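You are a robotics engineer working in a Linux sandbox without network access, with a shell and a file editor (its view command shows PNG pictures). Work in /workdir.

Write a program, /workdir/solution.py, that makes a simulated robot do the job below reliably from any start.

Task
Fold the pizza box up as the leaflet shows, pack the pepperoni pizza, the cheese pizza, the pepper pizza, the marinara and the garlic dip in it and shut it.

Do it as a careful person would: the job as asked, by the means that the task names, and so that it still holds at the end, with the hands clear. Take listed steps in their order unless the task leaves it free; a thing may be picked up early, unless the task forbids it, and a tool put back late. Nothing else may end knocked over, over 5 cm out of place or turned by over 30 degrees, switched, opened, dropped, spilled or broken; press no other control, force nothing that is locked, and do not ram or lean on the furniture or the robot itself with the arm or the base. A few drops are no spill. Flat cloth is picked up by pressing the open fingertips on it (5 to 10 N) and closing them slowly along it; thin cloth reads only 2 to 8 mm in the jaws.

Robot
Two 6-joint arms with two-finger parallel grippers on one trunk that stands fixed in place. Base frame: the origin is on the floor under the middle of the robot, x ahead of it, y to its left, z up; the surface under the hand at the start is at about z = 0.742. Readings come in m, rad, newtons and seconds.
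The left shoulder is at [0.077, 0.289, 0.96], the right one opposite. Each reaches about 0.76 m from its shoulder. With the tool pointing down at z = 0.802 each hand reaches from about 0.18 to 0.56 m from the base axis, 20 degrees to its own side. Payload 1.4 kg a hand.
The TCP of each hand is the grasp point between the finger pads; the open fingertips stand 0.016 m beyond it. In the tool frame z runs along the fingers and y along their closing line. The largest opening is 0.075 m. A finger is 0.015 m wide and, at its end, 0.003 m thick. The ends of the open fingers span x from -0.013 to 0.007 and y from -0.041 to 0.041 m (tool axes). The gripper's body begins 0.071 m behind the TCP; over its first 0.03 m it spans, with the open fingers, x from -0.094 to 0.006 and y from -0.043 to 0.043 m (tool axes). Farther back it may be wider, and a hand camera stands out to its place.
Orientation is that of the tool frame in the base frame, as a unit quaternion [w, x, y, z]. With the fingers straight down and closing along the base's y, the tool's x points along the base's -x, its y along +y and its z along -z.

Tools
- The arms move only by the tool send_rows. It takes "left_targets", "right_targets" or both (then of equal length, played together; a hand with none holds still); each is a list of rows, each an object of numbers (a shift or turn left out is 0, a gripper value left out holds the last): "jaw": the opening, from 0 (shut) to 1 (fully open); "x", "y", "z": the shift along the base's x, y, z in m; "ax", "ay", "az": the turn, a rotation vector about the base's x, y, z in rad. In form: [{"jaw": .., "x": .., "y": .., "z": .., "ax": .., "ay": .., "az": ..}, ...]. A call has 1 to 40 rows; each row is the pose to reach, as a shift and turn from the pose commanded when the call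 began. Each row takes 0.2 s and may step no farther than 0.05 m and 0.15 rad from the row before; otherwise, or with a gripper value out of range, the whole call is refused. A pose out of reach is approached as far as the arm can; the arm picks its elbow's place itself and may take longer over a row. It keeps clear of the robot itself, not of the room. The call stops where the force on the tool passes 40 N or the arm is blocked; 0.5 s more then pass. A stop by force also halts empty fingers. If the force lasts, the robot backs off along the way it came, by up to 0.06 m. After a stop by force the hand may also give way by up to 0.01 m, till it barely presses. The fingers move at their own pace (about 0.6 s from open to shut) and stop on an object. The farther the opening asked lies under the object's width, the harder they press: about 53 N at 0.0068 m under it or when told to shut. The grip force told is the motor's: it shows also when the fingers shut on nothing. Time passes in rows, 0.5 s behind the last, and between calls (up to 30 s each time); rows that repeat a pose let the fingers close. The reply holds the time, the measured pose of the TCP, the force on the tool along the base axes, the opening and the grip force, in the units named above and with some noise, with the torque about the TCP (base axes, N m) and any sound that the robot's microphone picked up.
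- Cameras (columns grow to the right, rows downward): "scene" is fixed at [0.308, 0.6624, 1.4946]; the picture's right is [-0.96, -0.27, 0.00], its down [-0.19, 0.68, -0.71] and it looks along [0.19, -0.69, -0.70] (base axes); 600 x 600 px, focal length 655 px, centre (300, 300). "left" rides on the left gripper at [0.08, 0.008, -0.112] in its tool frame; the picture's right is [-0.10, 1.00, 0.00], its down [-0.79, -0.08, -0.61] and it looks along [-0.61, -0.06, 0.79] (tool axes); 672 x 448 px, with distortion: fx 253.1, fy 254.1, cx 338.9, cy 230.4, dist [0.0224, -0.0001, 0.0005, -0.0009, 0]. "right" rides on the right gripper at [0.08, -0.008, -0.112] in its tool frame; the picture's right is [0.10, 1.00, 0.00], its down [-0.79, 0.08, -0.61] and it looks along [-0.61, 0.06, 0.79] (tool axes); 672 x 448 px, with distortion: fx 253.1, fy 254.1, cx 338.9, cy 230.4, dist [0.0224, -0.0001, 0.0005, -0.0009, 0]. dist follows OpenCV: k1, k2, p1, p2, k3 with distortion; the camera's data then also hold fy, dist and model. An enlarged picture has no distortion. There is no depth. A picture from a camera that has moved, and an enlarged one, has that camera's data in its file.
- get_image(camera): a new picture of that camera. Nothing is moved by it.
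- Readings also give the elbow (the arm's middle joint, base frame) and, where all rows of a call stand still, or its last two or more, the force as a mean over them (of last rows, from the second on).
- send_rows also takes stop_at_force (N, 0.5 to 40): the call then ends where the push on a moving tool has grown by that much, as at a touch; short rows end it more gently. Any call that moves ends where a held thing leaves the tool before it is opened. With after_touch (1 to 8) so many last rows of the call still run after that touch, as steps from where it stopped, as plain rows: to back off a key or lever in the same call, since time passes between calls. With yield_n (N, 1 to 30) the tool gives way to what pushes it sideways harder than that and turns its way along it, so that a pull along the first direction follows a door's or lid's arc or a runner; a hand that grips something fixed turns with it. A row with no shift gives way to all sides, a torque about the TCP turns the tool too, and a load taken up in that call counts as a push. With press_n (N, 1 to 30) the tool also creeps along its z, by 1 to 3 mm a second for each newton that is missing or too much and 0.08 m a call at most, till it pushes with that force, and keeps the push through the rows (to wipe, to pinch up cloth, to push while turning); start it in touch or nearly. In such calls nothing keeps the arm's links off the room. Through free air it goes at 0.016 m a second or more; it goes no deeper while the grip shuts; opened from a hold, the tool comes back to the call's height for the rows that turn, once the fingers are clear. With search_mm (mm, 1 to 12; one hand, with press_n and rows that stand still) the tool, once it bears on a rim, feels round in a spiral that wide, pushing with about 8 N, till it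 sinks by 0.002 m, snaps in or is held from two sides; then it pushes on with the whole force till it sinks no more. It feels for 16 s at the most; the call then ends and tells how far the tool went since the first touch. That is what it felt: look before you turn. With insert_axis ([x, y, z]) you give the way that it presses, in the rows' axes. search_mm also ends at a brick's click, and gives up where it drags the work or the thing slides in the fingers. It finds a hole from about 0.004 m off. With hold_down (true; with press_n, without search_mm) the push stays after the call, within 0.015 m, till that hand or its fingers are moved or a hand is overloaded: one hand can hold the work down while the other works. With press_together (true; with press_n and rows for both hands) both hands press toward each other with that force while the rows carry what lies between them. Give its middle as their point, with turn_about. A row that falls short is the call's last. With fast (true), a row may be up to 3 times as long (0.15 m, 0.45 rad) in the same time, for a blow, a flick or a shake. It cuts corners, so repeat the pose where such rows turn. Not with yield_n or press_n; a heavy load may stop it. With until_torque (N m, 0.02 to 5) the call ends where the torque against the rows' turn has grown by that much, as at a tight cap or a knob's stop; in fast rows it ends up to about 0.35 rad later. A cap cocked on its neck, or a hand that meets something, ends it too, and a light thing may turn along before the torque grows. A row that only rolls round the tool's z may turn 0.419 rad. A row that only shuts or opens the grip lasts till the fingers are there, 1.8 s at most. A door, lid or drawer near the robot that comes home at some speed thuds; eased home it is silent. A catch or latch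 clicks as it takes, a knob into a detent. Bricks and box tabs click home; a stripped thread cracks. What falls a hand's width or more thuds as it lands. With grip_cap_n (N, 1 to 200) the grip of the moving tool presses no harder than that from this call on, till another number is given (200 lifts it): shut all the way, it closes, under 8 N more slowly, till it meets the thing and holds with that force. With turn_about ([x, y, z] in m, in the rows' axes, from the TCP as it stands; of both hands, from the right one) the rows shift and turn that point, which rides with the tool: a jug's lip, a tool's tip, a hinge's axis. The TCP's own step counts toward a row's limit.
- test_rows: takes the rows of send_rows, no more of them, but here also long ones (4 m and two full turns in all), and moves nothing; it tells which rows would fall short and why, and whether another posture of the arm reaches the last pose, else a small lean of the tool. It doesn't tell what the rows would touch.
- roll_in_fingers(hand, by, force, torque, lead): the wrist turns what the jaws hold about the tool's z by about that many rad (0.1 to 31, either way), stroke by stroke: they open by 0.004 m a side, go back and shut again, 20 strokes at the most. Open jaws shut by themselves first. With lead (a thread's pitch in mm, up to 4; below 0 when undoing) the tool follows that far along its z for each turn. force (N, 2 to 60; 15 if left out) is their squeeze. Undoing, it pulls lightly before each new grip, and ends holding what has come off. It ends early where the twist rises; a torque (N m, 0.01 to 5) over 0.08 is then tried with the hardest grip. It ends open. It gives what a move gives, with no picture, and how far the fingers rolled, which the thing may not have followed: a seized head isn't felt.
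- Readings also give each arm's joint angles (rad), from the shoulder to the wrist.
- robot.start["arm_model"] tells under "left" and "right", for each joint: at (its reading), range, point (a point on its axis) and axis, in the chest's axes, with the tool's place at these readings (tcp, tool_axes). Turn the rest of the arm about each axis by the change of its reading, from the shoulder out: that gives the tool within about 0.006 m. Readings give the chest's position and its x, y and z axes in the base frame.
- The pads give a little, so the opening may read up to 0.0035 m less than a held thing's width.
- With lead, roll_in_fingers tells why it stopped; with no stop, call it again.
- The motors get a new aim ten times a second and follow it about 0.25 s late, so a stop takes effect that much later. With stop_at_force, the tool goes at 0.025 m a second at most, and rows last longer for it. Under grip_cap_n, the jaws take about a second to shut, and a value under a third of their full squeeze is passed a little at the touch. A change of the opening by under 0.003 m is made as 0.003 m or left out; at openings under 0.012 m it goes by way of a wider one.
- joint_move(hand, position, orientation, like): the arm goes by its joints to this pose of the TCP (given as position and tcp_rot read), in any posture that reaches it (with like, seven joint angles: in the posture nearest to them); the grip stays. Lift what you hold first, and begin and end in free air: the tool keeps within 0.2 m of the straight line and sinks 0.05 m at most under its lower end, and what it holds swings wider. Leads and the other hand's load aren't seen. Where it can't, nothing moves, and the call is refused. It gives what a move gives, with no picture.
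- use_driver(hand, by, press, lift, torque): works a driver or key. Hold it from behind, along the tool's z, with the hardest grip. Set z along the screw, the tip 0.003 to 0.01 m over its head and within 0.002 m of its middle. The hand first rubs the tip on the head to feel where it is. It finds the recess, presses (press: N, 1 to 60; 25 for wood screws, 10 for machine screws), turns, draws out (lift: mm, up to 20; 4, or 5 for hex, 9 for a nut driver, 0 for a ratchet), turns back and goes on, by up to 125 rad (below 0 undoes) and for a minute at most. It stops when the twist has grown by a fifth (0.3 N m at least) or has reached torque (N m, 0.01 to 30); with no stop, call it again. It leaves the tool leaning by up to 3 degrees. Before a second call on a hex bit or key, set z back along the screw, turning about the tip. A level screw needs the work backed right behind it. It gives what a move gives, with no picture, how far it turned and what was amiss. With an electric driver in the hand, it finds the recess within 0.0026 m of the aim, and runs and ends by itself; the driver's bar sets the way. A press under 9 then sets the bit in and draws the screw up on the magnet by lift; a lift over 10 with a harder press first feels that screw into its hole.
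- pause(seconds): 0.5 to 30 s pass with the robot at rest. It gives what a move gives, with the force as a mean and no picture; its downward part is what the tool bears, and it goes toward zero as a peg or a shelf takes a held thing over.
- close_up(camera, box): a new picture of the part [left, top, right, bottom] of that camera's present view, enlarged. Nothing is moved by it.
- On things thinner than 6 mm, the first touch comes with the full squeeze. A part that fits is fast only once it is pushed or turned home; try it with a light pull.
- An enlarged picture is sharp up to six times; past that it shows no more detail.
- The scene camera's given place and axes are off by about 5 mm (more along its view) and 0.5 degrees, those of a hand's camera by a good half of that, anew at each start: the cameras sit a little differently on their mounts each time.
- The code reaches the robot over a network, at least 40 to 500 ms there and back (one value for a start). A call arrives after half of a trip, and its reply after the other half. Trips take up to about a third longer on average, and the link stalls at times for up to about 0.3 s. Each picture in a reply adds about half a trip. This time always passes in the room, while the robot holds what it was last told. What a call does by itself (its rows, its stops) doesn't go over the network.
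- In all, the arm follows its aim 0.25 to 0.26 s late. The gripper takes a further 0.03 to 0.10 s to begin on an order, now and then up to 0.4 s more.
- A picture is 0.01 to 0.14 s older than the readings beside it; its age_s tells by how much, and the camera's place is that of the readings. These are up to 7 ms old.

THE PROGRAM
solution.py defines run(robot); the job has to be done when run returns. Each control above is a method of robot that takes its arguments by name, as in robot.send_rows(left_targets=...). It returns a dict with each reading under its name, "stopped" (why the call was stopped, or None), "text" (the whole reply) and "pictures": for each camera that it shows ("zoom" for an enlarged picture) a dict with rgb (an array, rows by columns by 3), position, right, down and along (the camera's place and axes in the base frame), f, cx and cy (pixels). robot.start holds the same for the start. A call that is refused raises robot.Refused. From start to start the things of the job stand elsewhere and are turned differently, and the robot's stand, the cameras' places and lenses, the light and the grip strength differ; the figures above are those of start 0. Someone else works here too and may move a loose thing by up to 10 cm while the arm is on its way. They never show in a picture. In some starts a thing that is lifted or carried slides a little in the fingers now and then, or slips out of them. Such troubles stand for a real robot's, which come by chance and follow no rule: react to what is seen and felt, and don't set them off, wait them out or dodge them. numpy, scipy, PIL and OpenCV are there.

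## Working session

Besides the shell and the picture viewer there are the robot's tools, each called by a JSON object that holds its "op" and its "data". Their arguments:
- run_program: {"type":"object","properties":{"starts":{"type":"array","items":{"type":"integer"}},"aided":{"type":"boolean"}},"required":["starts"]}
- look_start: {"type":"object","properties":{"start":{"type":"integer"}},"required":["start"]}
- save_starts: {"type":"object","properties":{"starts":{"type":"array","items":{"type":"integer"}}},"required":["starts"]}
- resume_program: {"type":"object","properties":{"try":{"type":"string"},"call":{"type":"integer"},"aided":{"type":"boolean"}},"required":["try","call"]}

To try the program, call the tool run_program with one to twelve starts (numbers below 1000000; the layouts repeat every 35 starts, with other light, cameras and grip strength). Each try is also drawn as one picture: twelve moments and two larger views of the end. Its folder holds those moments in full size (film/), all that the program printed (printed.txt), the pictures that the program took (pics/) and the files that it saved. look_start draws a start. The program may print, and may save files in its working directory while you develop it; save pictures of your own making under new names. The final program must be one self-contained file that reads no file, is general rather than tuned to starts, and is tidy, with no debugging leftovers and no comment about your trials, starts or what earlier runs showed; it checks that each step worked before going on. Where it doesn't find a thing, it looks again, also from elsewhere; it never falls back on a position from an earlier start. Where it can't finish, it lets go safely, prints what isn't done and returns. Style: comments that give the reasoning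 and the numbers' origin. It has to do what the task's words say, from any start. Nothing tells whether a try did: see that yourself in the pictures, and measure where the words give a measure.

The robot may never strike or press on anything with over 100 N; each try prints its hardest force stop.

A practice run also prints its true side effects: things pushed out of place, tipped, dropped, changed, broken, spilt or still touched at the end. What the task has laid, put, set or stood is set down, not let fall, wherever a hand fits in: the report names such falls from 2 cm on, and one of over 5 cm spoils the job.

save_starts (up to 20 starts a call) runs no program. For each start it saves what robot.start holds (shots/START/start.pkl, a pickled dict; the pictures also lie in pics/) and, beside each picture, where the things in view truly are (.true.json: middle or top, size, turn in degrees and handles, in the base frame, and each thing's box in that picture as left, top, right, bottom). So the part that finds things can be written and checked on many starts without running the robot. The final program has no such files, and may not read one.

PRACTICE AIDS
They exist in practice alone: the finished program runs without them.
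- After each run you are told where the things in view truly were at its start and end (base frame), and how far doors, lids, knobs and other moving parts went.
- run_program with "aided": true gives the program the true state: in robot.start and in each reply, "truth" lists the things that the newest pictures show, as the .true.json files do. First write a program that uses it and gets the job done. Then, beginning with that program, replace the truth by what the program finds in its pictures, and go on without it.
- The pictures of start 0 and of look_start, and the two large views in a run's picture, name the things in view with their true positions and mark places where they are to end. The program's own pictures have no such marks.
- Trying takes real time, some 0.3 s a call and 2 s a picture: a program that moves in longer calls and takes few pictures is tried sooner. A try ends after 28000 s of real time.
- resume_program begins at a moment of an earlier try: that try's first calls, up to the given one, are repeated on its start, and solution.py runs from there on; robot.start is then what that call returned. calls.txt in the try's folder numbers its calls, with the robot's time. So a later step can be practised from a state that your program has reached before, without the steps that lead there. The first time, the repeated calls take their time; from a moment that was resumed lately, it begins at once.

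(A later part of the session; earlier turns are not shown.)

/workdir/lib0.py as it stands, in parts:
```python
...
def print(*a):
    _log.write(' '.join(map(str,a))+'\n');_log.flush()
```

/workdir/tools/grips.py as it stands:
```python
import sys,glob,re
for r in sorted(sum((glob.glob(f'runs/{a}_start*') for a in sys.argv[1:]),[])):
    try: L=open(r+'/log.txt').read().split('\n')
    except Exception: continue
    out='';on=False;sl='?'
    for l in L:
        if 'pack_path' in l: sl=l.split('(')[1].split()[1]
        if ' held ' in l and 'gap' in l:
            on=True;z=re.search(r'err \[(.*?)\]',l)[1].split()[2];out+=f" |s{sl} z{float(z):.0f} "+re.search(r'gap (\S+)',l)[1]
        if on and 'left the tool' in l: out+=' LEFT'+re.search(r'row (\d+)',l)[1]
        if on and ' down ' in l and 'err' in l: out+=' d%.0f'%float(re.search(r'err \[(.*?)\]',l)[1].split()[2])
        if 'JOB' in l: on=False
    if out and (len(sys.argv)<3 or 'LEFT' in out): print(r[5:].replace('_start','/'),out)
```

View /tmp/m.jpg

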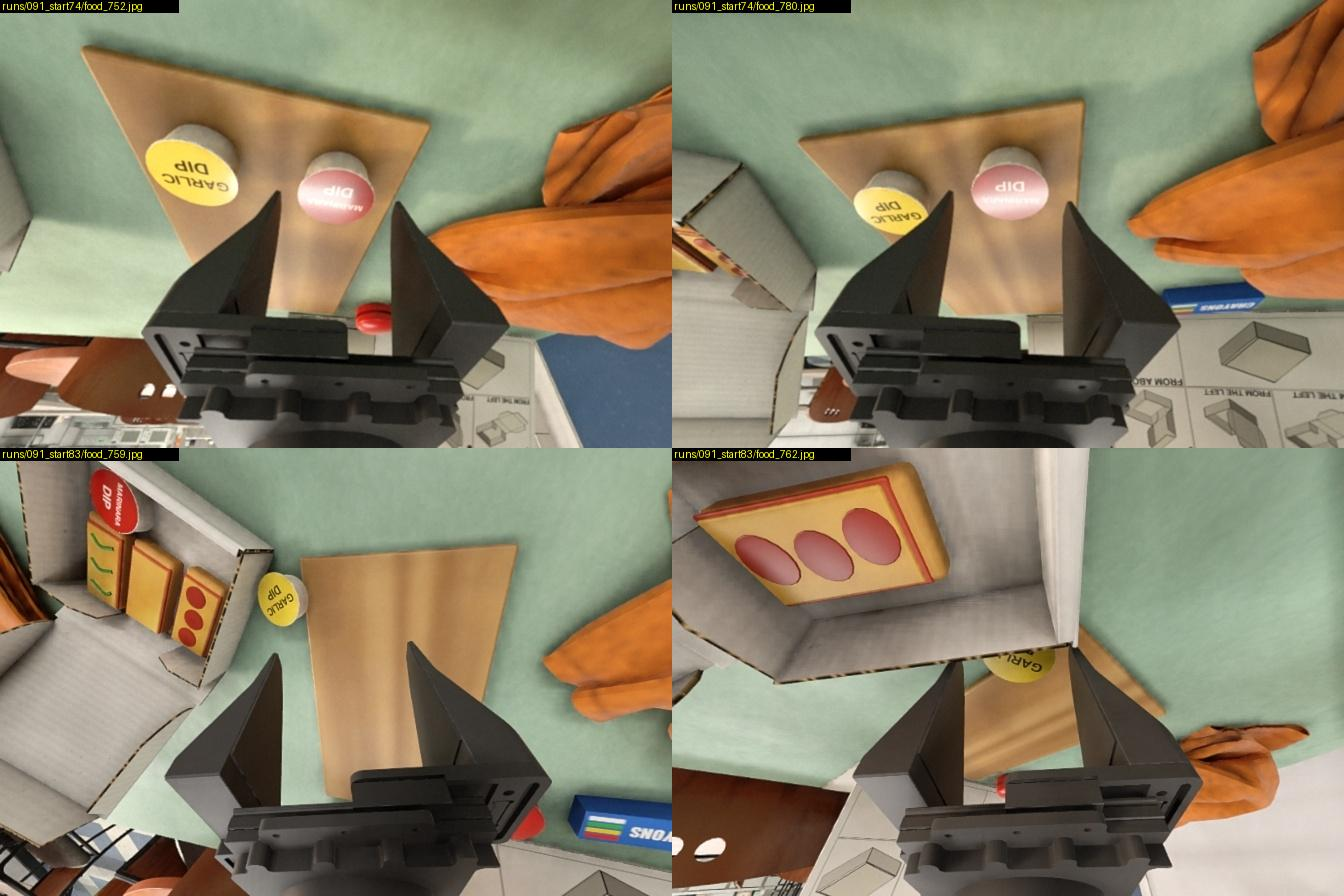

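View /tmp/m2.jpg

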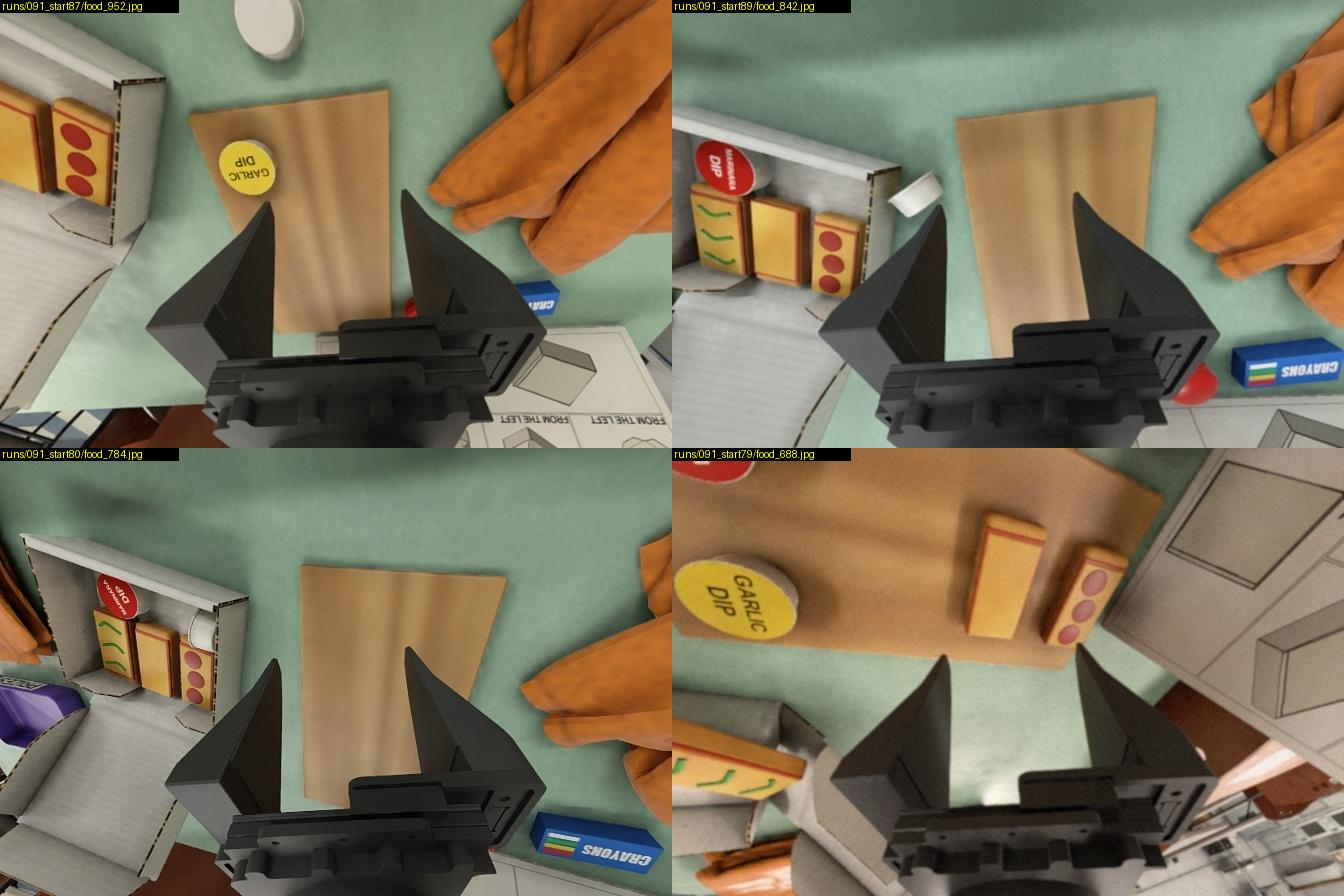

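```bash
cd /workdir && grep -H "isn't in the\|FORCED" runs/0[78]*/log.txt runs/09*/log.txt | grep -v "^runs/08[89]\|^runs/090" | sed 's/runs\///; s/\/log.txt:/ /; s/TROUBLE pack the//' | cut -c1-70 | paste -sd'|' | sed 's/091_start//g; s/ the [a-z ]* isn.t in the [a-z ]*//g'; grep -h "left the tool" runs/087*/log.txt | cut -c1-200 | sort | uniq -c | sort -rn | head -20
```

```text
083_start35  cheese pizza|083_start35  cheese pizza|083_start50  cheese pizza|087_start43 FORCED MISS|087_start45  pepperoni pizza|087_start45  pepperoni pizza|087_start51  cheese pizza|087_start70 FORCED MISS|49 FORCED DROP 6|49  cheese pizza|74 FORCED DROP 4|74  pepper pizza|74 FORCED DROP 1|74  marinara|76 FORCED DROP 1|76  cheese pizza|76 FORCED DROP 5|76  marinara|79 FORCED DROP 6|79  pepper pizza|80 FORCED DROP 8|80  garlic dip|82 FORCED DROP 5|82  cheese pizza|83 FORCED DROP 6|83  pepperoni pizza|83 FORCED DROP 5|83  garlic dip|85 FORCED DROP 5|85  pepper pizza|85 FORCED DROP 5|85  cheese pizza|85 FORCED DROP 3|85  pepperoni pizza|87  pepper pizza|87 FORCED DROP 1|87  pepper pizza|87 FORCED DROP 1|87  cheese pizza|87  pepperoni pizza|87 FORCED DROP 5|87  pepperoni pizza|87 FORCED DROP 5|87  marinara|88 FORCED DROP 6|88 FORCED DROP 5|88  pepperoni pizza|88 FORCED DROP 10|88  garlic dip|89 FORCED DROP 2|89  cheese pizza|89 FORCED DROP 4|89  pepperoni pizza|89 FORCED DROP 4|89  garlic dip
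      2   TEXT stopped in row 8 (left hand): the held thing left the tool; the commanded pose is now the measured one
      1   TEXT stopped in row 9 (left hand): the held thing left the tool; the commanded pose is now the measured one
      1   TEXT stopped in row 4 (left hand): the held thing left the tool; the commanded pose is now the measured one
      1   TEXT stopped in row 3 (left hand): the held thing left the tool; the commanded pose is now the measured one
      1   TEXT stopped in row 1 (left hand): the held thing left the tool; the commanded pose is now the measured one
```

```bash
cd /workdir && W=170 tools/lg 091_start83 11 12 | head -24; grep -B6 -A3 "33.9/21.9" runs/091_start87/log.txt | cut -c1-170; python3 tools/grips.py 091 | cut -c1-250;  python3 tools/grips.py 087 | cut -c1-250; grep -n "^62[5-9]" runs/091_start83/calls.txt | cut -c1-300
```

```text
 food 612l cheese1.11d(4 4 -0) garlic1.12d(3 4 -0) marinar1.12 pepper1.12d(3 4 2) peppero1.10d(2 6 2)
chose left 1.2 slide_path (left (35 50 -15 0 23 0) (374 -77 746)) None
 look 614_left q=0.85 E top=82(86) 
#618 work [0. 0. 0.] l tip [148.5 89.9 27. ] err [-0.6 0.5 -0.3] rot [0.2 0.4 0.1] F [-1.9 2.5 -0.3] gap 2.1/58.5 T box=(370 -81 750 y-35 t1)
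 look 621_left q=0.90 E top=82(86) T box=(370 -80 749 y-35 t0)
chose left 0.1 pack_path (0 15 0) None
 food 624l cheese1.04d(3 4 -0) marinar1.12 pepper1.11 peppero1.05d(1 6 2)
#626 around l tip [-39.5 254. 12.4] err [-0.1 0.6 0. ] rot [0.3 -0.2 -0.2] F [-0.5 1.2 1.2] gap 61.6/0.1 
#627 held l tip [-40.1 253.8 10.3] err [-0.8 0.5 -2.2] rot [0.4 -0. -0.3] F [0. -0.2 1. ] gap 30.4/13.2 
 snap 628 
 look 630_left q=0.85/0.85rbe E top=82(86) T back=41
#632 down l tip [27.1 -52.9 5.3] err [-1.6 1.1 1.8] rot [0.3 0.4 -0.4] F [-0.4 1.2 2.8] gap 30.6/7.2 T rbe=86 box=(370 -81 749 y-35 t0)
 look 637_right q=0.81/0.85rbe/0.86back,lid,lip E top=82(86) T box=(369 -81 749 y-35 t0)
 food 637r cheese1.04 garlic1.12 peppero0.96
 look 639_right q=0.89 E top=82(86) 
 food 639r
 look 641_right q=0.91 E top=82(86) 
 food 641r
 food 642s cheese1.03d(5 4 1)
 look 645_left q=0.87 E top=82(86) 
 food 645l garlic0.97 marinar0.92
 food 647l cheese1.11d(4 3 2) garlic1.12d(4 3 1) pepper0.89@(30 -52 0)y0d(2 -11 -3) peppero1.04
JOB pack the pepper pizza #0 -> -1
  food 813l cheese1.12 peppero1.10
  look 818_left q=0.00/0.00back,L,lbe/0.97 E dbox=[-2.1 -2.2 -5.5 -0.5] 
  food 818l cheese1.12 garlic1.12 marinar1.02d(2 -2 -4) peppero1.04d(2 -5 -2)
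chose left 0.0 pack_path (0 15 0) None
  food 821l cheese1.10d(3 -1 -4) marinar1.12d(3 -0 -4) peppero1.02
#823 around l tip [ 29.1 289.6  13.4] err [-0.6 -0.7  0.6] rot [-0.2  0.1 -0.3] F [0.1 1.  0.5] gap 62.8/0.0 
#824 held l tip [ 29.2 289.4  11.7] err [-0.4 -0.9 -1.2] rot [-0.1  0.1 -0.3] F [-1.2  0.3  0.5] gap 33.9/21.9 
  snap 825 
  look 827_left q=0.88 E top=82(92) inner=97(87) dbox=[ 5.7  0.5 -5.5 -0.4] 
  look 829_left q=0.92 E top=82(92) inner=97(87) dbox=[ 8.7  1.4 -5.5  0. ] 
091/49  |s25 z-1 37.6/2.5 d4 |s25 z0 38.3/2.1 |s35 z0 38.2/2.4 d5 |s35 z1 34.9/6.2 d7 |s15 z-1 44.5/2.9 d3 |s8 z-2 44.1/7.1 d2
091/74  |s25 z2 36.9/3.4 |s15 z-3 37.2/3.7 d1 |s35 z-0 36.4/3.9 d7 |s35 z6 38.2/2.2 d11 |s15 z-2 43.7/6.9
091/76  |s25 z-1 37.1/4.7 d8 |s15 z-1 39.4/1.9 |s15 z1 38.4/2.8 d5 |s15 z-1 38.7/2.5 d4 |s15 z-0 44.2/6.6 |s0 z-2 43.2/7.3 d1 |s15 z-1 44.2/3.7 d4
091/79  |s15 z-0 38.8/2.3
091/80  |s25 z2 37.8/2.3 d4 |s35 z3 36.9/3.8 d7 |s25 z-1 36.3/4.1 d4 |s15 z2 44.0/6.5 d4 |s15 z-2 44.0/6.6
091/82  |s15 z4 36.7/4.0 d8 |s15 z1 38.5/3.0 |s15 z1 39.6/2.5 d4 |s25 z-4 38.9/2.5 d3 |s15 z-2 43.9/7.4 d1 |s15 z0 43.9/6.3 d4
091/83  |s15 z-2 30.4/13.2 d2 |s15 z-4 38.2/2.9 d1 |s15 z-1 36.8/4.3 |s15 z-1 39.7/2.4 d1 |s15 z-2 43.8/7.8 d1 |s15 z1 44.5/3.0
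091/85  |s35 z-4 37.3/4.2 |s15 z4 37.6/4.9 d2 |s35 z-1 38.6/2.6 |s15 z4 38.5/3.0 d2 |s25 z-3 38.5/3.4 |s25 z0 38.6/3.0 d6 |s15 z-3 43.8/5.3 d0 |s15 z-2 44.4/3.2 d3
091/87  |s25 z-1 41.3/5.6 LEFT17 |s15 z3 38.6/3.3 |s15 z-0 36.3/6.0 d4 |s35 z3 36.7/4.6 |s15 z-1 33.9/21.9 d3 |s25 z2 38.6/2.0 LEFT13 |s15 z-1 39.4/1.9 |s25 z4 37.8/3.4 d4 |s15 z-2 44.1/5.3
091/88  |s15 z-4 36.7/3.3 d3 |s35 z3 36.7/3.9 d7 |s35 z1 37.7/2.5 |s15 z2 36.0/3.7 d8 |s15 z-3 43.9/5.2 d-0 |s8 z-4 43.9/2.5 |s8 z3 43.9/6.0 d6
091/89  |s15 z-4 37.0/4.2 d0 |s15 z-3 38.6/2.7 |s15 z-2 38.4/3.0 d7 |s15 z-5 36.4/5.1 |s15 z0 37.0/4.4 d5 |s15 z-0 44.0/6.7 d2 |s15 z-2 44.1/6.8
087/37  |s15 z-3 36.9/4.4 d0 |s35 z-4 38.0/3.4 d7 |s35 z2 38.5/2.2 d9 |s8 z-3 43.8/6.2 d2 |s8 z-1 44.2/6.4 d3
087/38  |s15 z1 36.8/4.8 d5 |s15 z-2 38.6/2.7 d1 |s15 z2 38.6/2.7 d8 |s15 z-1 44.1/3.5 d2 |s8 z-1 44.4/2.9 d3
087/40  |s25 z-4 37.6/3.6 d1 |s35 z-4 37.6/4.0 d7 |s15 z-5 37.0/4.6 d1 |s8 z-3 43.7/6.9 d0 |s8 z-2 43.9/6.4 d2
087/41  |s35 z-2 38.6/2.4 d4 |s15 z-0 37.0/4.5 d4 |s15 z9 37.0/4.0 d12 |s15 z0 44.1/8.0 d2 |s15 z-1 44.2/7.3 d3
087/43  |s15 z-4 37.6/2.7 d0 |s25 z-3 37.0/3.4 d1 |s35 z-5 36.6/4.0 d1 |s0 z-2 43.6/6.6 d0 |s8 z-3 43.9/6.2 d2
087/45  |s25 z-4 40.3/2.1 d3 |s35 z-1 36.4/4.2 d4 |s25 z-1 39.6/3.1 LEFT9 |s25 z1 39.2/1.8 LEFT8 |s25 z-4 42.5/1.7 LEFT3 d11 |s15 z-3 43.9/6.9 d4 |s8 z-3 43.9/6.3 d-0
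087/46  |s15 z-3 36.7/3.2 d0 |s8 z-2 38.5/2.5 d2 |s25 z-2 36.7/3.5 d4 |s15 z-2 44.4/2.8 d2 |s15 z1 44.1/6.6 d6
087/49  |s25 z6 36.5/3.7 d2 |s25 z0 36.0/4.6 d7 |s35 z4 38.5/1.7 d9 |s15 z-1 44.3/7.5 d3 |s15 z1 44.5/3.5 d6
087/51  |s25 z-1 37.3/3.6 d5 |s25 z-5 38.9/2.2 LEFT8 |s25 z0 39.6/1.9 d5 |s15 z-3 38.6/2.5 d3 |s15 z-3 43.9/6.0 d0 |s8 z4 44.2/6.9 d8
087/70  |s15 z4 38.9/1.9 d5 |s35 z5 37.0/4.6 d9 |s25 z3 39.4/2.3 d8 |s15 z-2 43.8/6.5 d-0 |s15 z2 44.2/6.0 d7
087/71  |s25 z-0 38.5/2.2 d3 |s35 z0 37.0/4.6 d8 |s35 z-4 39.4/2.1 d7 |s15 z-3 44.0/3.8 d0 |s8 z4 44.2/3.4 d7
625:625 2216.1 s send_rows
626:626 2217.5 s send_rows
627:627 2222.3 s send_rows
628:628 2222.5 s get_image
629:629 2229.7 s send_rows
```

View /workdir/runs/091_start83/snap_628.jpg

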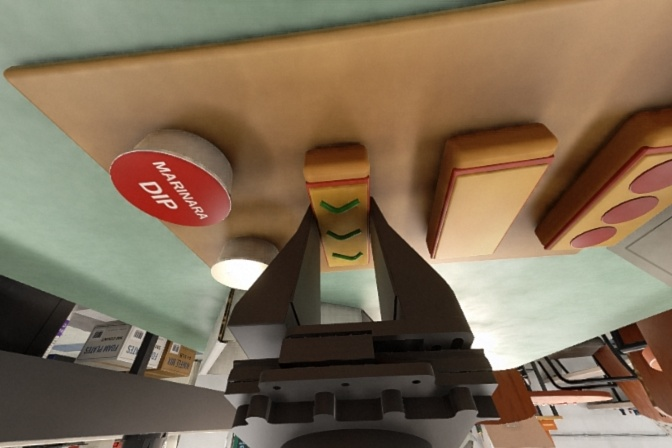

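```bash
cd /workdir && ls -t *.py | head -12; ls runs | tail -62 | tr '\n' ' '; for r in 088 089 090; do d=$(ls -d runs/${r}_* | head -1); ls $d | grep -v "^look\|^fit\|^food\|^snap" | tr '\n' ' '; done
```

```text
exp.py
solution.py
exp_drop.py
exp_full.py
exp0.py
exp_lid.py
lib0.py
```

```bash
cd /workdir && for r in 086_start36 088_start36 090_start36; do echo "== $r"; awk '/^    note\(f"  food/{f=1;next} f' runs/$r/solution.py | cut -c1-220; head -c 600 runs/$r/log.txt; done; python3 - <<'E'
import re,glob
for d in sorted(glob.glob('/workdir/runs/091_*')+glob.glob('/workdir/runs/087_*')):
    t={int(l.split()[0]):float(l.split()[1]) for l in open(d+'/calls.txt') if l[0].isdigit()}
    L=open(d+'/log.txt').read()
    print(d[-11:],' '.join(f"{t[int(n)]-t[int(n)-1]:.1f}:{g}" for n,g in re.findall(r'#(\d+) held .* gap ([\d.]+/[\d.]+)',L) if 20<float(g.split('/')[0])<43))
E
```

```text
== 086_start36
@guarded
def run(robot):
    cell=begin(robot);survey(cell)
    for name,p in (("pepper pizza","fast"),("cheese pizza","shut1.5"),("pepperoni pizza","shut3")):
        try:
            look_for(cell,name)
            options=[(abs(s-25),partial(pack_path,cell,name,t,s,0)) for t in (0,180) for s in (15,25,35,45)]
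            options=[(d,partial(lambda m,*a:m()[:2],m,0,m.args[2:])) for d,m in options]
            hand,make=reach_for_food(cell,name,options)
        except Trouble as e:
            note('no',e);continue
        near,(around,held)=make()
        cell.settle(hand,near[1:]);cell.move(hand,[around],speed=50,rest=1);show(cell,hand,'around')
        out=[];rec=[]
        for _ in range(60):
            def jaw(gs,cap,tell=True):
                r=cell.robot._r.send_rows(**{hand+'_targets':[{'jaw':g/75} for g in gs]},grip_cap_n=cap);cell.belief.reading=r
                if tell: out.append('%.1f/%.1f%s'%(r[hand+'_finger_gap']*1000,r[hand+'_finger_force'],'S' if r['stopped'] else ''));rec.append((r[hand+'_finger_gap']*1000,r[hand+'_finger_force']))
            if p=='shut3': jaw([0]*9,3)
            if p=='shut1.5': jaw([0]*12,1.5)
            if p=='fast': jaw([38.3]*3,200)
            jaw([62]*3,200,0)
            if len(rec)>3 and all(f<1.15*(40.2-g)-1.3 for g,f in rec[-4:]): break
        g=np.array(rec)
        note(p,len(rec),'gap',np.percentile(g[:,0],[0,10,50,90,100]),'S',sum('S' in o for o in out),*out[-7:]);print(p,*out)
        cell.lift_off(hand)
    for h in HANDS: cell.park(h)
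  look 000_scene q=0.98 E dbox=[-2.7 -8.3 -7.1 -0.1] T box=(388 -152 750 y-3 t0)
  look 003_left q=0.96 E dbox=[ 3.  -5.  -4.  -0.2] 
  look 014_right q=0.94 E dbox=[-1.5 -5.3 -0.6 -0.4] 
  food 21l cheese0.99d(3 -5 -0) garlic1.00d(2 -4 -0) marinar1.00d(2 -5 -3) pepper0.95d(2 -5 -0)
  food 23l cheese1.12d(2 -5 0) peppero0.97d(3 -6 0)
  food 25l cheese1.11d(2 -4 1) garlic1.12 marinar1.12 pepper1.12 peppero1.07d(2 -4 2)
chose left 0.0 <lambda> ((0 25 0)) None
  food 28l cheese0.97d(1 -6 -0) marinar1.12 pepper1.09d(1 -4 -0) peppero0.99
#30 around l tip [  4.2 275.6  14.4] err [-1.8 -0.9  0.8] rot== 088_start36
@guarded
def run(robot):
    cell=begin(robot);survey(cell)
    for name,(c1,c2) in (("pepper pizza",(2.5,4.5)),("cheese pizza",(2.5,2.5)),("pepperoni pizza",(3.7,3.7))):
        n=0
        while n<18:
            try:
                look_for(cell,name)
                options=[(abs(s-25),partial(pack_path,cell,name,t,s,0)) for t in (0,180) for s in (15,25,35,45)]
                options=[(d,partial(lambda m,*a:m()[:2],m,0,m.args[2:])) for d,m in options]
                hand,make=reach_for_food(cell,name,options)
                near,(around,held)=make()
                cell.settle(hand,near[1:]);cell.move(hand,[around],speed=50,rest=1)
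                while n<18:
                    n+=1;out=[]
                    def g(): r=cell.belief.reading;out.append('%.1f/%.1f'%(r[hand+'_finger_gap']*1000,r[hand+'_finger_force']))
                    cell.move(hand,[held],rest=10,grip_cap_n=c1);g()
                    up=raised(held,60);side=up._replace(tool=pose((-10,-50,0))@up.tool)
                    cell.move(hand,[up,side,up],speed=80,grip_cap_n=c2);g()
                    if cell.belief.gap(hand)<25:
                        note('CYC',c1,c2,*out,'DROP');cell.move(hand,[raised(around,60)],rest=3);break
                    cell.move(hand,[held],speed=80,rest=1);g()
                    cell.move(hand,[around],rest=3)
                    note('CYC',c1,c2,*out)
                else: cell.lift_off(hand)
            except Trouble as e:
                note('no',e);cell.let_go();break
    for h in HANDS: cell.park(h)
  look 000_scene q=0.98 E dbox=[-2.7 -8.3 -7.1 -0.1] T box=(388 -152 750 y-3 t0)
  look 003_left q=0.96 E dbox=[ 3.  -4.9 -4.1 -0.2] 
  look 014_right q=0.94 E dbox=[-1.7 -5.4 -0.6 -0.4] 
  food 21l cheese0.99d(3 -5 0) garlic1.00d(2 -4 2) marinar1.00d(2 -5 -0) pepper0.93d(2 -4 2)
  food 23l cheese1.12d(2 -5 2) peppero0.97d(3 -6 2)
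  food 25l cheese1.11d(2 -4 3) garlic1.12d(3 -3 4) marinar1.12 pepper1.12 peppero1.07d(2 -4 3)
chose left 0.0 <lambda> ((0 25 0)) None
  food 28l cheese0.97d(1 -6 1) marinar1.12 pepper0.86d(2 7 0) peppero0.99d(-2 -4 4)
chose left 0.0 <lambda> ((0 25 0)) None
  food 3== 090_start36
_call=Cell.call
def call(self,c,**k):
    r=_call(self,c,**k)
    if r['stopped']: note('STOP %.1f/%.1f'%(r[self.last_moved+'_finger_gap']*1000,r[self.last_moved+'_finger_force']))
    return r
Cell.call=call
@guarded
def run(robot):
    cell=begin(robot);survey(cell)
    for name in ("pepper pizza","cheese pizza"):
        n=0
        while n<39:
            try:
                look_for(cell,name)
                options=[(abs(s-25),partial(pack_path,cell,name,t,s,0)) for t in (0,180) for s in (15,25,35,45)]
                options=[(d,partial(lambda m,*a:m()[:2],m,0,m.args[2:])) for d,m in options]
                hand,make=reach_for_food(cell,name,options)
                near,(around,held)=make()
                if not n: home=held.tool[:3,3]
                cell.settle(hand,near[1:]);cell.move(hand,[around],speed=50,rest=1)
                while n<39:
                    n+=1;out=[];p=name[0]
                    def g(): r=cell.belief.reading;out.append('%.1f/%.1f'%(r[hand+'_finger_gap']*1000,r[hand+'_finger_force']))
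                    cell.move(hand,[held],rest=10,grip_cap_n=3.3);g()
                    h=held;gap=cell.belief.gap(hand)
                    if gap<25: cell.move(hand,[around,raised(around,60)],rest=3);break
                    h=held._replace(squeeze=False,gap=gap-.5);cell.arms[hand].step=h
                    cell.move(hand,[h],rest=3)
                    cell.move(hand,[h],rest=1,grip_cap_n=8)
                    g()
                    up=raised(h,60);side=up._replace(tool=pose((0,-45 if home[1]-up.tool[1,3]<5 else 45,0))@up.tool)
                    cell.move(hand,[up,side,up],speed=80);g()
                    if cell.belief.gap(hand)<25:
                        note('CYC',p,*out,'DROP');cell.move(hand,[raised(around,60)],rest=3);break
                    cell.move(hand,[h],speed=80,rest=1);g()
                    cell.move(hand,[around],rest=3,grip_cap_n=3.3)
                    note('CYC',p,*out)
                else: cell.lift_off(hand)
            except Trouble as e:
                note('no',e);cell.let_go();break
    for h in HANDS: cell.park(h)
  look 000_scene q=0.98 E dbox=[-2.7 -8.3 -7.1 -0.1] T box=(388 -152 750 y-3 t0)
  look 003_left q=0.96 E dbox=[ 3.  -4.9 -4.  -0.2] 
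  look 009_left q=0.98 E dbox=[ 3.4 -6.9 -6.8 -0.1] 
  look 014_right q=0.94 E dbox=[-1.8 -5.2 -1.2 -0.4] 
  food 21l cheese0.99d(3 -5 1) garlic1.00d(2 -4 2) marinar1.00d(2 -4 -1) pepper0.95d(2 -5 0)
  food 23l cheese1.12d(3 -5 1) peppero0.97d(3 -6 1)
  food 25l cheese1.11d(2 -4 2) garlic1.12 marinar1.12 pepper1.00 peppero1.08d(3 -5 2)
chose left 0.0 <lambda> ((0 25 0)) None
  food 28l cheese0.85d(1 -7 0) marinar0.92 pepper1.11d(1 -4 1) peppero0.95d(-2 -3 4)
  T087_start37 4.2:36.9/4.4 4.2:38.0/3.4 4.2:38.5/2.2
087_start38 4.3:36.8/4.8 4.2:38.6/2.7 4.1:38.6/2.7
087_start40 4.5:37.6/3.6 4.3:37.6/4.0 4.5:37.0/4.6
087_start41 4.2:38.6/2.4 4.6:37.0/4.5 4.3:37.0/4.0
087_start43 4.4:37.6/2.7 4.5:37.0/3.4 4.6:36.6/4.0
087_start45 4.3:40.3/2.1 4.3:36.4/4.2 4.3:39.6/3.1 4.5:39.2/1.8 4.4:42.5/1.7
087_start46 4.2:36.7/3.2 4.2:38.5/2.5 4.2:36.7/3.5
087_start49 4.3:36.5/3.7 4.2:36.0/4.6 4.0:38.5/1.7
087_start51 4.2:37.3/3.6 4.2:38.9/2.2 4.4:39.6/1.9 4.2:38.6/2.5
087_start70 4.4:38.9/1.9 4.2:37.0/4.6 4.2:39.4/2.3
087_start71 4.5:38.5/2.2 4.3:37.0/4.6 4.1:39.4/2.1
087_start85 
091_start49 4.5:37.6/2.5 4.1:38.3/2.1 4.5:38.2/2.4 4.3:34.9/6.2
091_start74 4.3:36.9/3.4 4.2:37.2/3.7 4.3:36.4/3.9 4.1:38.2/2.2
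091_start76 4.3:37.1/4.7 4.3:39.4/1.9 4.3:38.4/2.8 4.6:38.7/2.5
091_start77 
091_start79 4.7:38.8/2.3
091_start80 4.4:37.8/2.3 4.3:36.9/3.8 4.3:36.3/4.1
091_start82 4.3:36.7/4.0 4.5:38.5/3.0 4.1:39.6/2.5 4.3:38.9/2.5
091_start83 4.8:30.4/13.2 4.3:38.2/2.9 4.3:36.8/4.3 4.1:39.7/2.4
091_start85 4.2:37.3/4.2 4.4:37.6/4.9 4.3:38.6/2.6 4.3:38.5/3.0 4.2:38.5/3.4 4.2:38.6/3.0
091_start87 4.1:41.3/5.6 4.5:38.6/3.3 4.1:36.3/6.0 4.2:36.7/4.6 4.8:33.9/21.9 4.2:38.6/2.0 4.2:39.4/1.9 4.2:37.8/3.4
091_start88 4.2:36.7/3.3 4.2:36.7/3.9 4.2:37.7/2.5 4.2:36.0/3.7
091_start89 4.4:37.0/4.2 4.6:38.6/2.7 4.6:38.4/3.0 4.4:36.4/5.1 4.5:37.0/4.4
```

```bash
cd /workdir && grep -h "^shut\|^fast" runs/086_*/log.txt | cut -c1-130; for d in runs/086_*; do grep "^shut" $d/printed.txt | cut -c1-190; done; python3 - <<'E'
import re,glob,numpy as np
for d in sorted(glob.glob('/workdir/runs/08[89]_*')+glob.glob('/workdir/runs/090_*')):
    L=[l.split() for l in open(d+'/log.txt') if l.startswith('CYC')]
    g=np.array([float([x for x in l if '/' in x][0].split('/')[0]) for l in L])
    print(d[-11:],len(L),'gap<38:',(g<38).sum(),'<35.5:',(g<35.5).sum(),'drops:',' | '.join(' '.join(l[1:-1]) for l in L if l[-1]=='DROP'))
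E
```

```text
fast 12 gap [37.3 37.8 38.5 38.6 38.6] S 5 38.1/2.1S 38.4/2.3S 38.4/1.5S 38.6/0.1 38.6/0.1 38.6/0.0 38.6/0.1
shut1.5 60 gap [36.  36.6 37.1 40.  40.1] S 0 40.0/0.9 36.1/4.6 36.9/3.8 36.0/4.2 36.9/4.1 40.0/1.2 36.9/3.7
shut3 60 gap [34.9 35.1 37.9 38.6 38.8] S 0 37.8/2.6 38.4/1.9 38.1/2.5 38.6/2.2 36.5/4.0 38.2/1.8 38.6/2.0
fast 25 gap [36.6 36.8 38.3 38.8 38.9] S 6 36.6/5.6S 38.0/1.1 38.3/0.9 38.3/0.3 38.3/0.4 38.3/0.1 38.3/0.2
shut1.5 43 gap [32.3 34.5 37.8 40.4 41.5] S 0 36.6/3.1 38.0/1.0 36.0/4.5 32.3/6.4 33.0/5.6 32.4/6.3 33.6/4.8
shut3 60 gap [35.  35.5 38.1 38.6 38.8] S 0 36.6/4.2 38.1/2.5 38.6/1.8 38.3/2.7 35.6/4.9 38.3/2.4 35.0/5.9
fast 30 gap [36.7 36.7 37.5 38.4 38.4] S 25 37.1/3.3S 36.7/3.2S 38.4/1.9S 38.4/0.1S 37.7/0.6 38.1/0.5 38.1/0.5
shut1.5 60 gap [35.7 37.1 37.4 39.1 40.1] S 0 39.1/1.5 37.7/2.9 39.8/1.4 40.1/1.1 38.8/1.7 37.7/3.1 37.4/3.2
fast 41 gap [36.5 37.2 38.4 39.3 39.3] S 15 38.4/0.8 38.6/0.1 39.3/0.1 38.2/0.6 38.4/0.1 38.4/0.2 38.4/0.1
shut1.5 60 gap [35.5 36.7 37.2 40.3 41.6] S 1 38.0/3.1 40.1/0.9 37.2/4.0 37.2/3.9 37.2/3.1 40.3/0.6 37.2/3.5
shut3 60 gap [35.5 36.5 38.4 38.9 39.1] S 0 39.1/2.2 38.6/2.3 38.4/1.9 38.9/2.6 38.4/1.8 36.5/4.7 38.2/3.1
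shut1.5 36.3/4.1 38.7/2.3 36.6/4.0 36.6/4.2 39.8/1.0 39.9/1.1 40.1/1.3 36.9/3.5 36.7/3.8 36.6/3.8 39.7/0.9 39.9/0.9 36.7/3.8 36.6/4.0 37.3/3.0 38.7/2.0 39.9/1.0 36.9/3.8 38.2/2.3 37.0/3.7 36
shut3 37.7/2.1 38.3/1.8 38.0/2.4 38.5/2.4 35.7/5.2 38.3/2.5 35.1/6.4 35.1/6.5 38.6/1.7 38.2/2.9 35.0/6.3 38.6/2.4 38.2/2.6 35.0/6.5 38.6/1.9 36.4/3.8 35.7/5.1 38.3/2.4 35.6/5.5 38.5/2.6 35.3
shut1.5 37.7/3.1 38.2/1.7 38.6/1.5 39.8/1.3 40.2/1.6 38.8/1.9 36.7/3.8 40.0/1.9 37.6/3.1 40.9/1.6 40.4/2.9 37.1/3.0 37.6/2.6 40.8/1.8 40.2/2.2 40.4/2.0 41.5/1.0 38.0/2.1 36.9/3.2 38.5/2.0 38
shut3 35.5/5.2 38.0/2.0 35.1/5.9 35.1/5.7 38.6/2.3 38.2/2.5 38.6/1.8 36.5/4.0 38.1/2.6 37.8/2.5 36.6/3.7 36.5/3.8 35.7/5.0 38.3/2.0 37.9/2.3 38.5/2.3 35.7/4.5 38.1/1.9 38.5/2.4 38.0/2.4 38.6
shut1.5 35.7/4.8 37.4/2.6 38.8/1.6 37.7/2.8 39.8/1.7 37.7/3.3 37.4/3.0 39.1/1.1 37.7/2.6 37.1/4.3 37.4/2.2 37.4/2.9 37.4/2.6 37.1/3.3 37.7/2.4 37.4/3.0 39.1/1.2 37.7/2.7 37.4/3.0 39.1/2.1 37
shut1.5 39.9/1.4 37.6/3.4 36.5/3.9 39.9/2.0 36.7/3.8 36.7/4.0 36.7/4.3 37.0/3.7 37.2/3.5 40.3/1.4 40.5/1.5 39.5/1.2 40.5/1.6 36.7/3.6 37.0/4.1 40.1/1.3 37.2/3.9 37.2/4.0 37.2/3.3 41.6/1.5 36
shut3 37.0/3.6 38.6/2.3 38.2/2.3 38.6/2.4 38.4/2.2 38.2/2.5 38.9/2.2 38.4/2.4 38.2/2.4 38.6/2.0 36.7/4.1 38.4/2.6 38.2/2.5 38.0/2.2 38.6/2.0 38.4/1.8 38.9/1.8 36.7/4.0 38.4/2.2 38.2/2.2 38.0
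088_start36 54 gap<38: 30 <35.5: 15 drops: 2.50 4.50 38.0/3.0 0.0/21.3 | 2.50 4.50 38.5/2.0 0.0/0.0 | 2.50 4.50 38.2/1.9 0.0/10.7 | 2.50 4.50 37.6/2.3 0.0/33.1 | 2.50 4.50 35.1/4.1 0.0/46.2 | 2.50 4.50 34.8/4.4 0.0/27.5 | 2.50 2.50 40.1/2.6 0.0/29.2 | 3.70 3.70 0.0/12.6 0.0/12.7
088_start45 36 gap<38: 16 <35.5: 2 drops: 2.50 4.50 38.9/2.3 0.7/0.1 | 2.50 4.50 40.7/1.8 0.0/21.4 | 2.50 2.50 37.1/3.3 0.0/29.4 | 2.50 2.50 38.9/2.1 0.0/25.3
088_start51 36 gap<38: 13 <35.5: 0 drops: 2.50 4.50 40.9/2.8 0.0/0.1 | 2.50 2.50 40.7/2.2 17.0/0.0
088_start85 36 gap<38: 11 <35.5: 0 drops: 2.50 4.50 39.1/1.6 0.0/39.1 | 2.50 4.50 39.6/1.9 0.0/39.4 | 2.50 2.50 38.6/3.0 0.0/39.2
089_start36 67 gap<38: 65 <35.5: 60 drops: 
089_start45 73 gap<38: 70 <35.5: 61 drops: 0 41.4/3.2 41.4/3.2 0.0/37.8 | 0 35.6/3.2 35.6/3.2 0.7/0.1
090_start36 13 gap<38: 13 <35.5: 12 drops: 
090_start45 72 gap<38: 63 <35.5: 52 drops: 
```

```bash
cd /workdir && for d in 088_start36 088_start85 088_start51; do echo $d; grep "^CYC 2.50 2.50\|^CYC 3.7" runs/$d/log.txt | cut -c15- | paste -sd'|' | cut -c1-1000; done; for d in 089_start45 090_start45; do echo $d; grep "^CYC" runs/$d/log.txt | cut -c5- | head -24| paste -sd'|'; done; awk '/^    note\(f"  food/{f=1;next} f' runs/089_start45/solution.py | sed -n '/while n</,$p' | sed -n 10,24p | cut -c1-200; grep -h -i "slip\|slid\|dropp" runs/087_start45/printed.txt runs/088*/printed.txt | head
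```

```text
088_start36
38.5/1.9 38.5/1.6 38.5/2.3|36.6/4.4 36.6/4.1 36.6/3.9|38.2/2.2 38.2/2.7 38.2/2.3|36.9/3.4 36.9/3.7 36.9/3.8|38.4/2.5 38.4/1.8 38.4/1.8|38.1/2.4 38.0/2.1 38.0/2.6|38.6/2.2 38.6/1.4 38.6/1.7|38.2/2.7 38.2/1.8 38.1/2.3|36.9/2.8 36.9/3.4 36.9/4.2|38.4/2.4 38.4/2.0 38.4/1.8|38.0/2.8 38.0/2.7 38.0/2.6|36.9/3.5 36.9/4.1 36.9/3.5|40.1/2.6 0.0/29.2 DROP|38.5/2.1 38.5/2.0 38.5/1.9|38.1/2.4 38.1/2.5 38.1/2.4|37.8/2.5 37.8/2.8 37.8/2.8|38.3/2.2 38.3/2.5 38.3/1.9|38.0/2.0 38.0/2.7 38.0/2.7|35.3/4.6 35.3/5.1 35.3/4.9|35.5/5.2 35.5/4.7 35.5/5.1|35.0/5.4 35.0/6.4 35.0/5.7|37.7/2.6 37.3/0.0 0.0/46.3|0.0/12.6 0.0/12.7 DROP|35.4/5.0 35.4/5.1 35.4/4.9|35.7/4.6 35.7/4.7 35.7/4.5|35.2/5.7 35.2/5.3 35.2/5.9|35.5/5.1 35.5/5.1 35.5/5.4|35.1/5.4 35.1/5.8 35.1/5.9|35.5/4.9 35.5/4.8 35.5/4.8|35.7/4.6 35.7/5.2 35.7/5.6|37.6/2.7 37.6/2.8 37.5/3.0|35.1/6.0 35.1/6.1 35.0/5.4|35.4/5.2 35.4/4.9 35.4/5.2|38.1/2.2 38.1/2.5 38.1/2.4|35.5/5.2 35.5/5.5 35.5/5.2|35.1/6.1 35.1/6.1 35.1/5.8
088_start85
38.8/2.5 38.8/1.8 38.8/2.8|37.7/4.3 37.7/4.1 37.7/3.5|37.6/3.6 37.6/3.8 37.6/3.7|40.1/2.0 40.2/2.7 39.9/1.4|37.6/3.6 37.6/3.9 37.6/3.4|39.0/2.2 39.0/2.4 39.0/2.4|37.1/4.2 37.1/4.9 37.1/4.4|38.8/3.1 38.8/3.0 38.8/2.4|38.8/2.6 38.8/2.6 38.8/2.6|37.7/4.0 37.7/4.3 37.7/4.4|38.6/2.9 38.6/3.3 38.7/3.3|38.6/2.8 38.6/3.3 38.6/2.3|37.6/4.3 37.6/3.7 37.6/3.5|39.9/1.9 39.9/1.7 39.9/1.1|38.8/2.6 38.8/2.4 38.8/3.1|38.6/3.0 0.0/39.2 DROP|38.7/2.1 38.7/3.1 38.7/2.4|40.3/2.3 37.6/12.0 36.1/5.8
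088_start51
38.9/1.9 38.9/2.0 38.9/2.2|41.4/2.4 41.4/2.6 41.4/2.5|40.7/2.2 17.0/0.0 DROP|38.6/2.0 38.6/2.6 38.6/2.4|37.0/4.0 37.0/4.3 37.0/4.6|38.6/2.3 38.6/2.4 38.6/1.9|36.8/4.7 36.8/4.7 36.8/4.9|38.4/2.4 38.4/2.4 38.4/2.2|38.4/2.8 38.4/3.0 38.4/2.9|38.9/1.8 38.9/1.4 38.9/2.5|38.9/2.7 38.9/1.9 38.9/2.3|37.5/3.6 37.5/3.5 37.5/3.3|36.8/4.4 36.8/4.9 36.8/4.3|38.6/2.2 38.6/2.3 38.6/2.4|36.8/4.0 36.8/4.6 36.8/5.0|38.6/3.0 38.6/3.3 38.6/2.3|38.4/2.5 38.4/2.0 38.4/1.6|39.1/2.3 35.9/6.0 33.6/11.0
089_start45
1 36.7/3.6 36.7/4.2 36.7/4.5 36.7/4.0|2 36.7/3.3 36.7/3.9 36.7/3.8 36.7/3.7|0 41.4/3.2 41.4/3.2 0.0/37.8 DROP|1 38.5/1.8 38.2/2.1 38.2/2.4 38.2/2.1|2 38.9/2.3 37.1/1.9 36.4/1.1 36.7/1.6|0 35.3/3.3 35.3/3.3 35.3/2.6 35.3/2.5|1 35.6/2.8 35.3/3.4 35.3/2.3 35.3/2.1|2 35.6/2.2 35.3/2.2 35.3/2.8 35.3/2.3|0 35.6/3.2 35.6/3.2 0.7/0.1 DROP|1 33.1/4.5 33.1/4.5 33.1/4.1 33.1/4.5|2 32.8/4.7 32.8/4.9 32.8/5.7 32.8/5.6|0 35.3/2.5 35.3/2.5 35.3/2.3 35.3/1.8|1 32.8/5.2 32.8/4.3 32.8/5.0 32.8/4.5|2 35.3/1.9 34.9/1.1 34.9/0.6 34.9/1.3|0 31.7/3.7 31.7/3.7 31.7/4.3 31.7/4.3|1 31.7/4.1 31.7/3.6 31.7/4.4 31.7/4.0|2 31.0/5.2 31.0/5.7 31.0/5.5 31.0/4.7|0 31.7/3.6 31.7/3.6 31.7/3.9 31.7/3.9|1 31.7/3.9 31.7/4.0 31.7/3.8 31.7/3.0|2 31.7/4.3 31.7/3.8 31.7/4.0 31.7/4.1|0 31.7/3.9 31.7/3.9 31.7/4.2 31.7/3.4|1 31.7/3.5 31.7/3.9 31.7/3.6 31.7/4.5|2 31.0/4.9 31.0/5.4 31.0/5.0 31.0/4.9|0 32.0/3.9 32.0/3.9 32.0/3.9 32.0/4.0
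090_start45
p 35.3/6.0 35.3/6.8 35.3/6.4 35.3/5.7|p 35.6/5.3 35.6/5.2 35.6/5.6 35.6/5.4|p 37.1/3.5 37.1/3.8 37.1/3.6 37.1/3.4|p 40.7/2.4 40.7/2.7 40.7/3.0 40.7/2.7|p 41.0/3.0 40.7/2.2 40.7/2.5 40.3/2.0|p 39.2/2.3 38.5/1.6 38.9/2.3 38.9/2.0|p 38.2/2.3 38.2/3.7 37.8/3.4 37.8/2.7|p 37.8/2.5 37.8/2.8 37.8/3.2 37.8/2.5|p 40.3/2.7 40.3/2.4 40.3/2.3 40.0/1.3|p 37.8/2.9 37.4/2.9 37.4/3.7 37.4/2.7|p 37.4/3.0 37.4/2.3 37.4/2.9 36.7/0.3|p 35.6/4.9 35.6/4.8 35.6/4.9 35.6/5.3|p 38.5/2.5 38.5/1.8 38.5/1.8 38.5/1.9|p 38.2/1.9 38.2/4.6 37.8/2.2 37.8/2.5|p 41.0/1.9 40.3/0.0 40.7/2.7 40.7/1.0|p 38.2/2.1 37.8/0.1 37.8/0.9 37.8/0.7|p 35.6/3.4 35.6/4.8 35.3/2.5 35.3/3.7|p 34.2/4.1 34.2/4.0 34.2/4.1 34.2/4.0|p 36.0/1.7 36.0/1.8 36.0/1.9 36.0/2.1|p 35.6/2.5 28.8/17.6 34.9/0.8 34.9/1.0|p 32.0/4.3 32.0/4.4 32.0/4.4 32.0/4.3|p 32.0/3.9 32.0/4.4 32.0/3.3 32.0/4.0|p 32.0/4.1 32.0/4.1 32.0/3.6 32.0/4.0|p 32.0/4.5 32.0/3.9 32.0/4.8 32.0/4.4
                while n<39:
                    n+=1;out=[];p=n%3
                    def g(): r=cell.belief.reading;out.append('%.1f/%.1f'%(r[hand+'_finger_gap']*1000,r[hand+'_finger_force']))
                    cell.move(hand,[held],rest=10,grip_cap_n=3);g()
                    h=held;gap=cell.belief.gap(hand)
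                    if gap<25: cell.move(hand,[around,raised(around,60)],rest=3);break
                    if p:
                        h=held._replace(squeeze=False,gap=gap-.5 if p==1 else min(gap-.5,36.5))
                        cell.move(hand,[h],rest=3,grip_cap_n=200 if p==1 else 6.5)
                    g()
                    up=raised(h,60);side=up._replace(tool=pose((0,-45 if home[1]-up.tool[1,3]<5 else 45,0))@up.tool)
                    cell.move(hand,[up,side,up],speed=80);g()
                    if cell.belief.gap(hand)<25:
                        note('CYC',p,*out,'DROP');cell.move(hand,[raised(around,60)],rest=3);break
                    cell.move(hand,[h],speed=80,rest=1);g()
```

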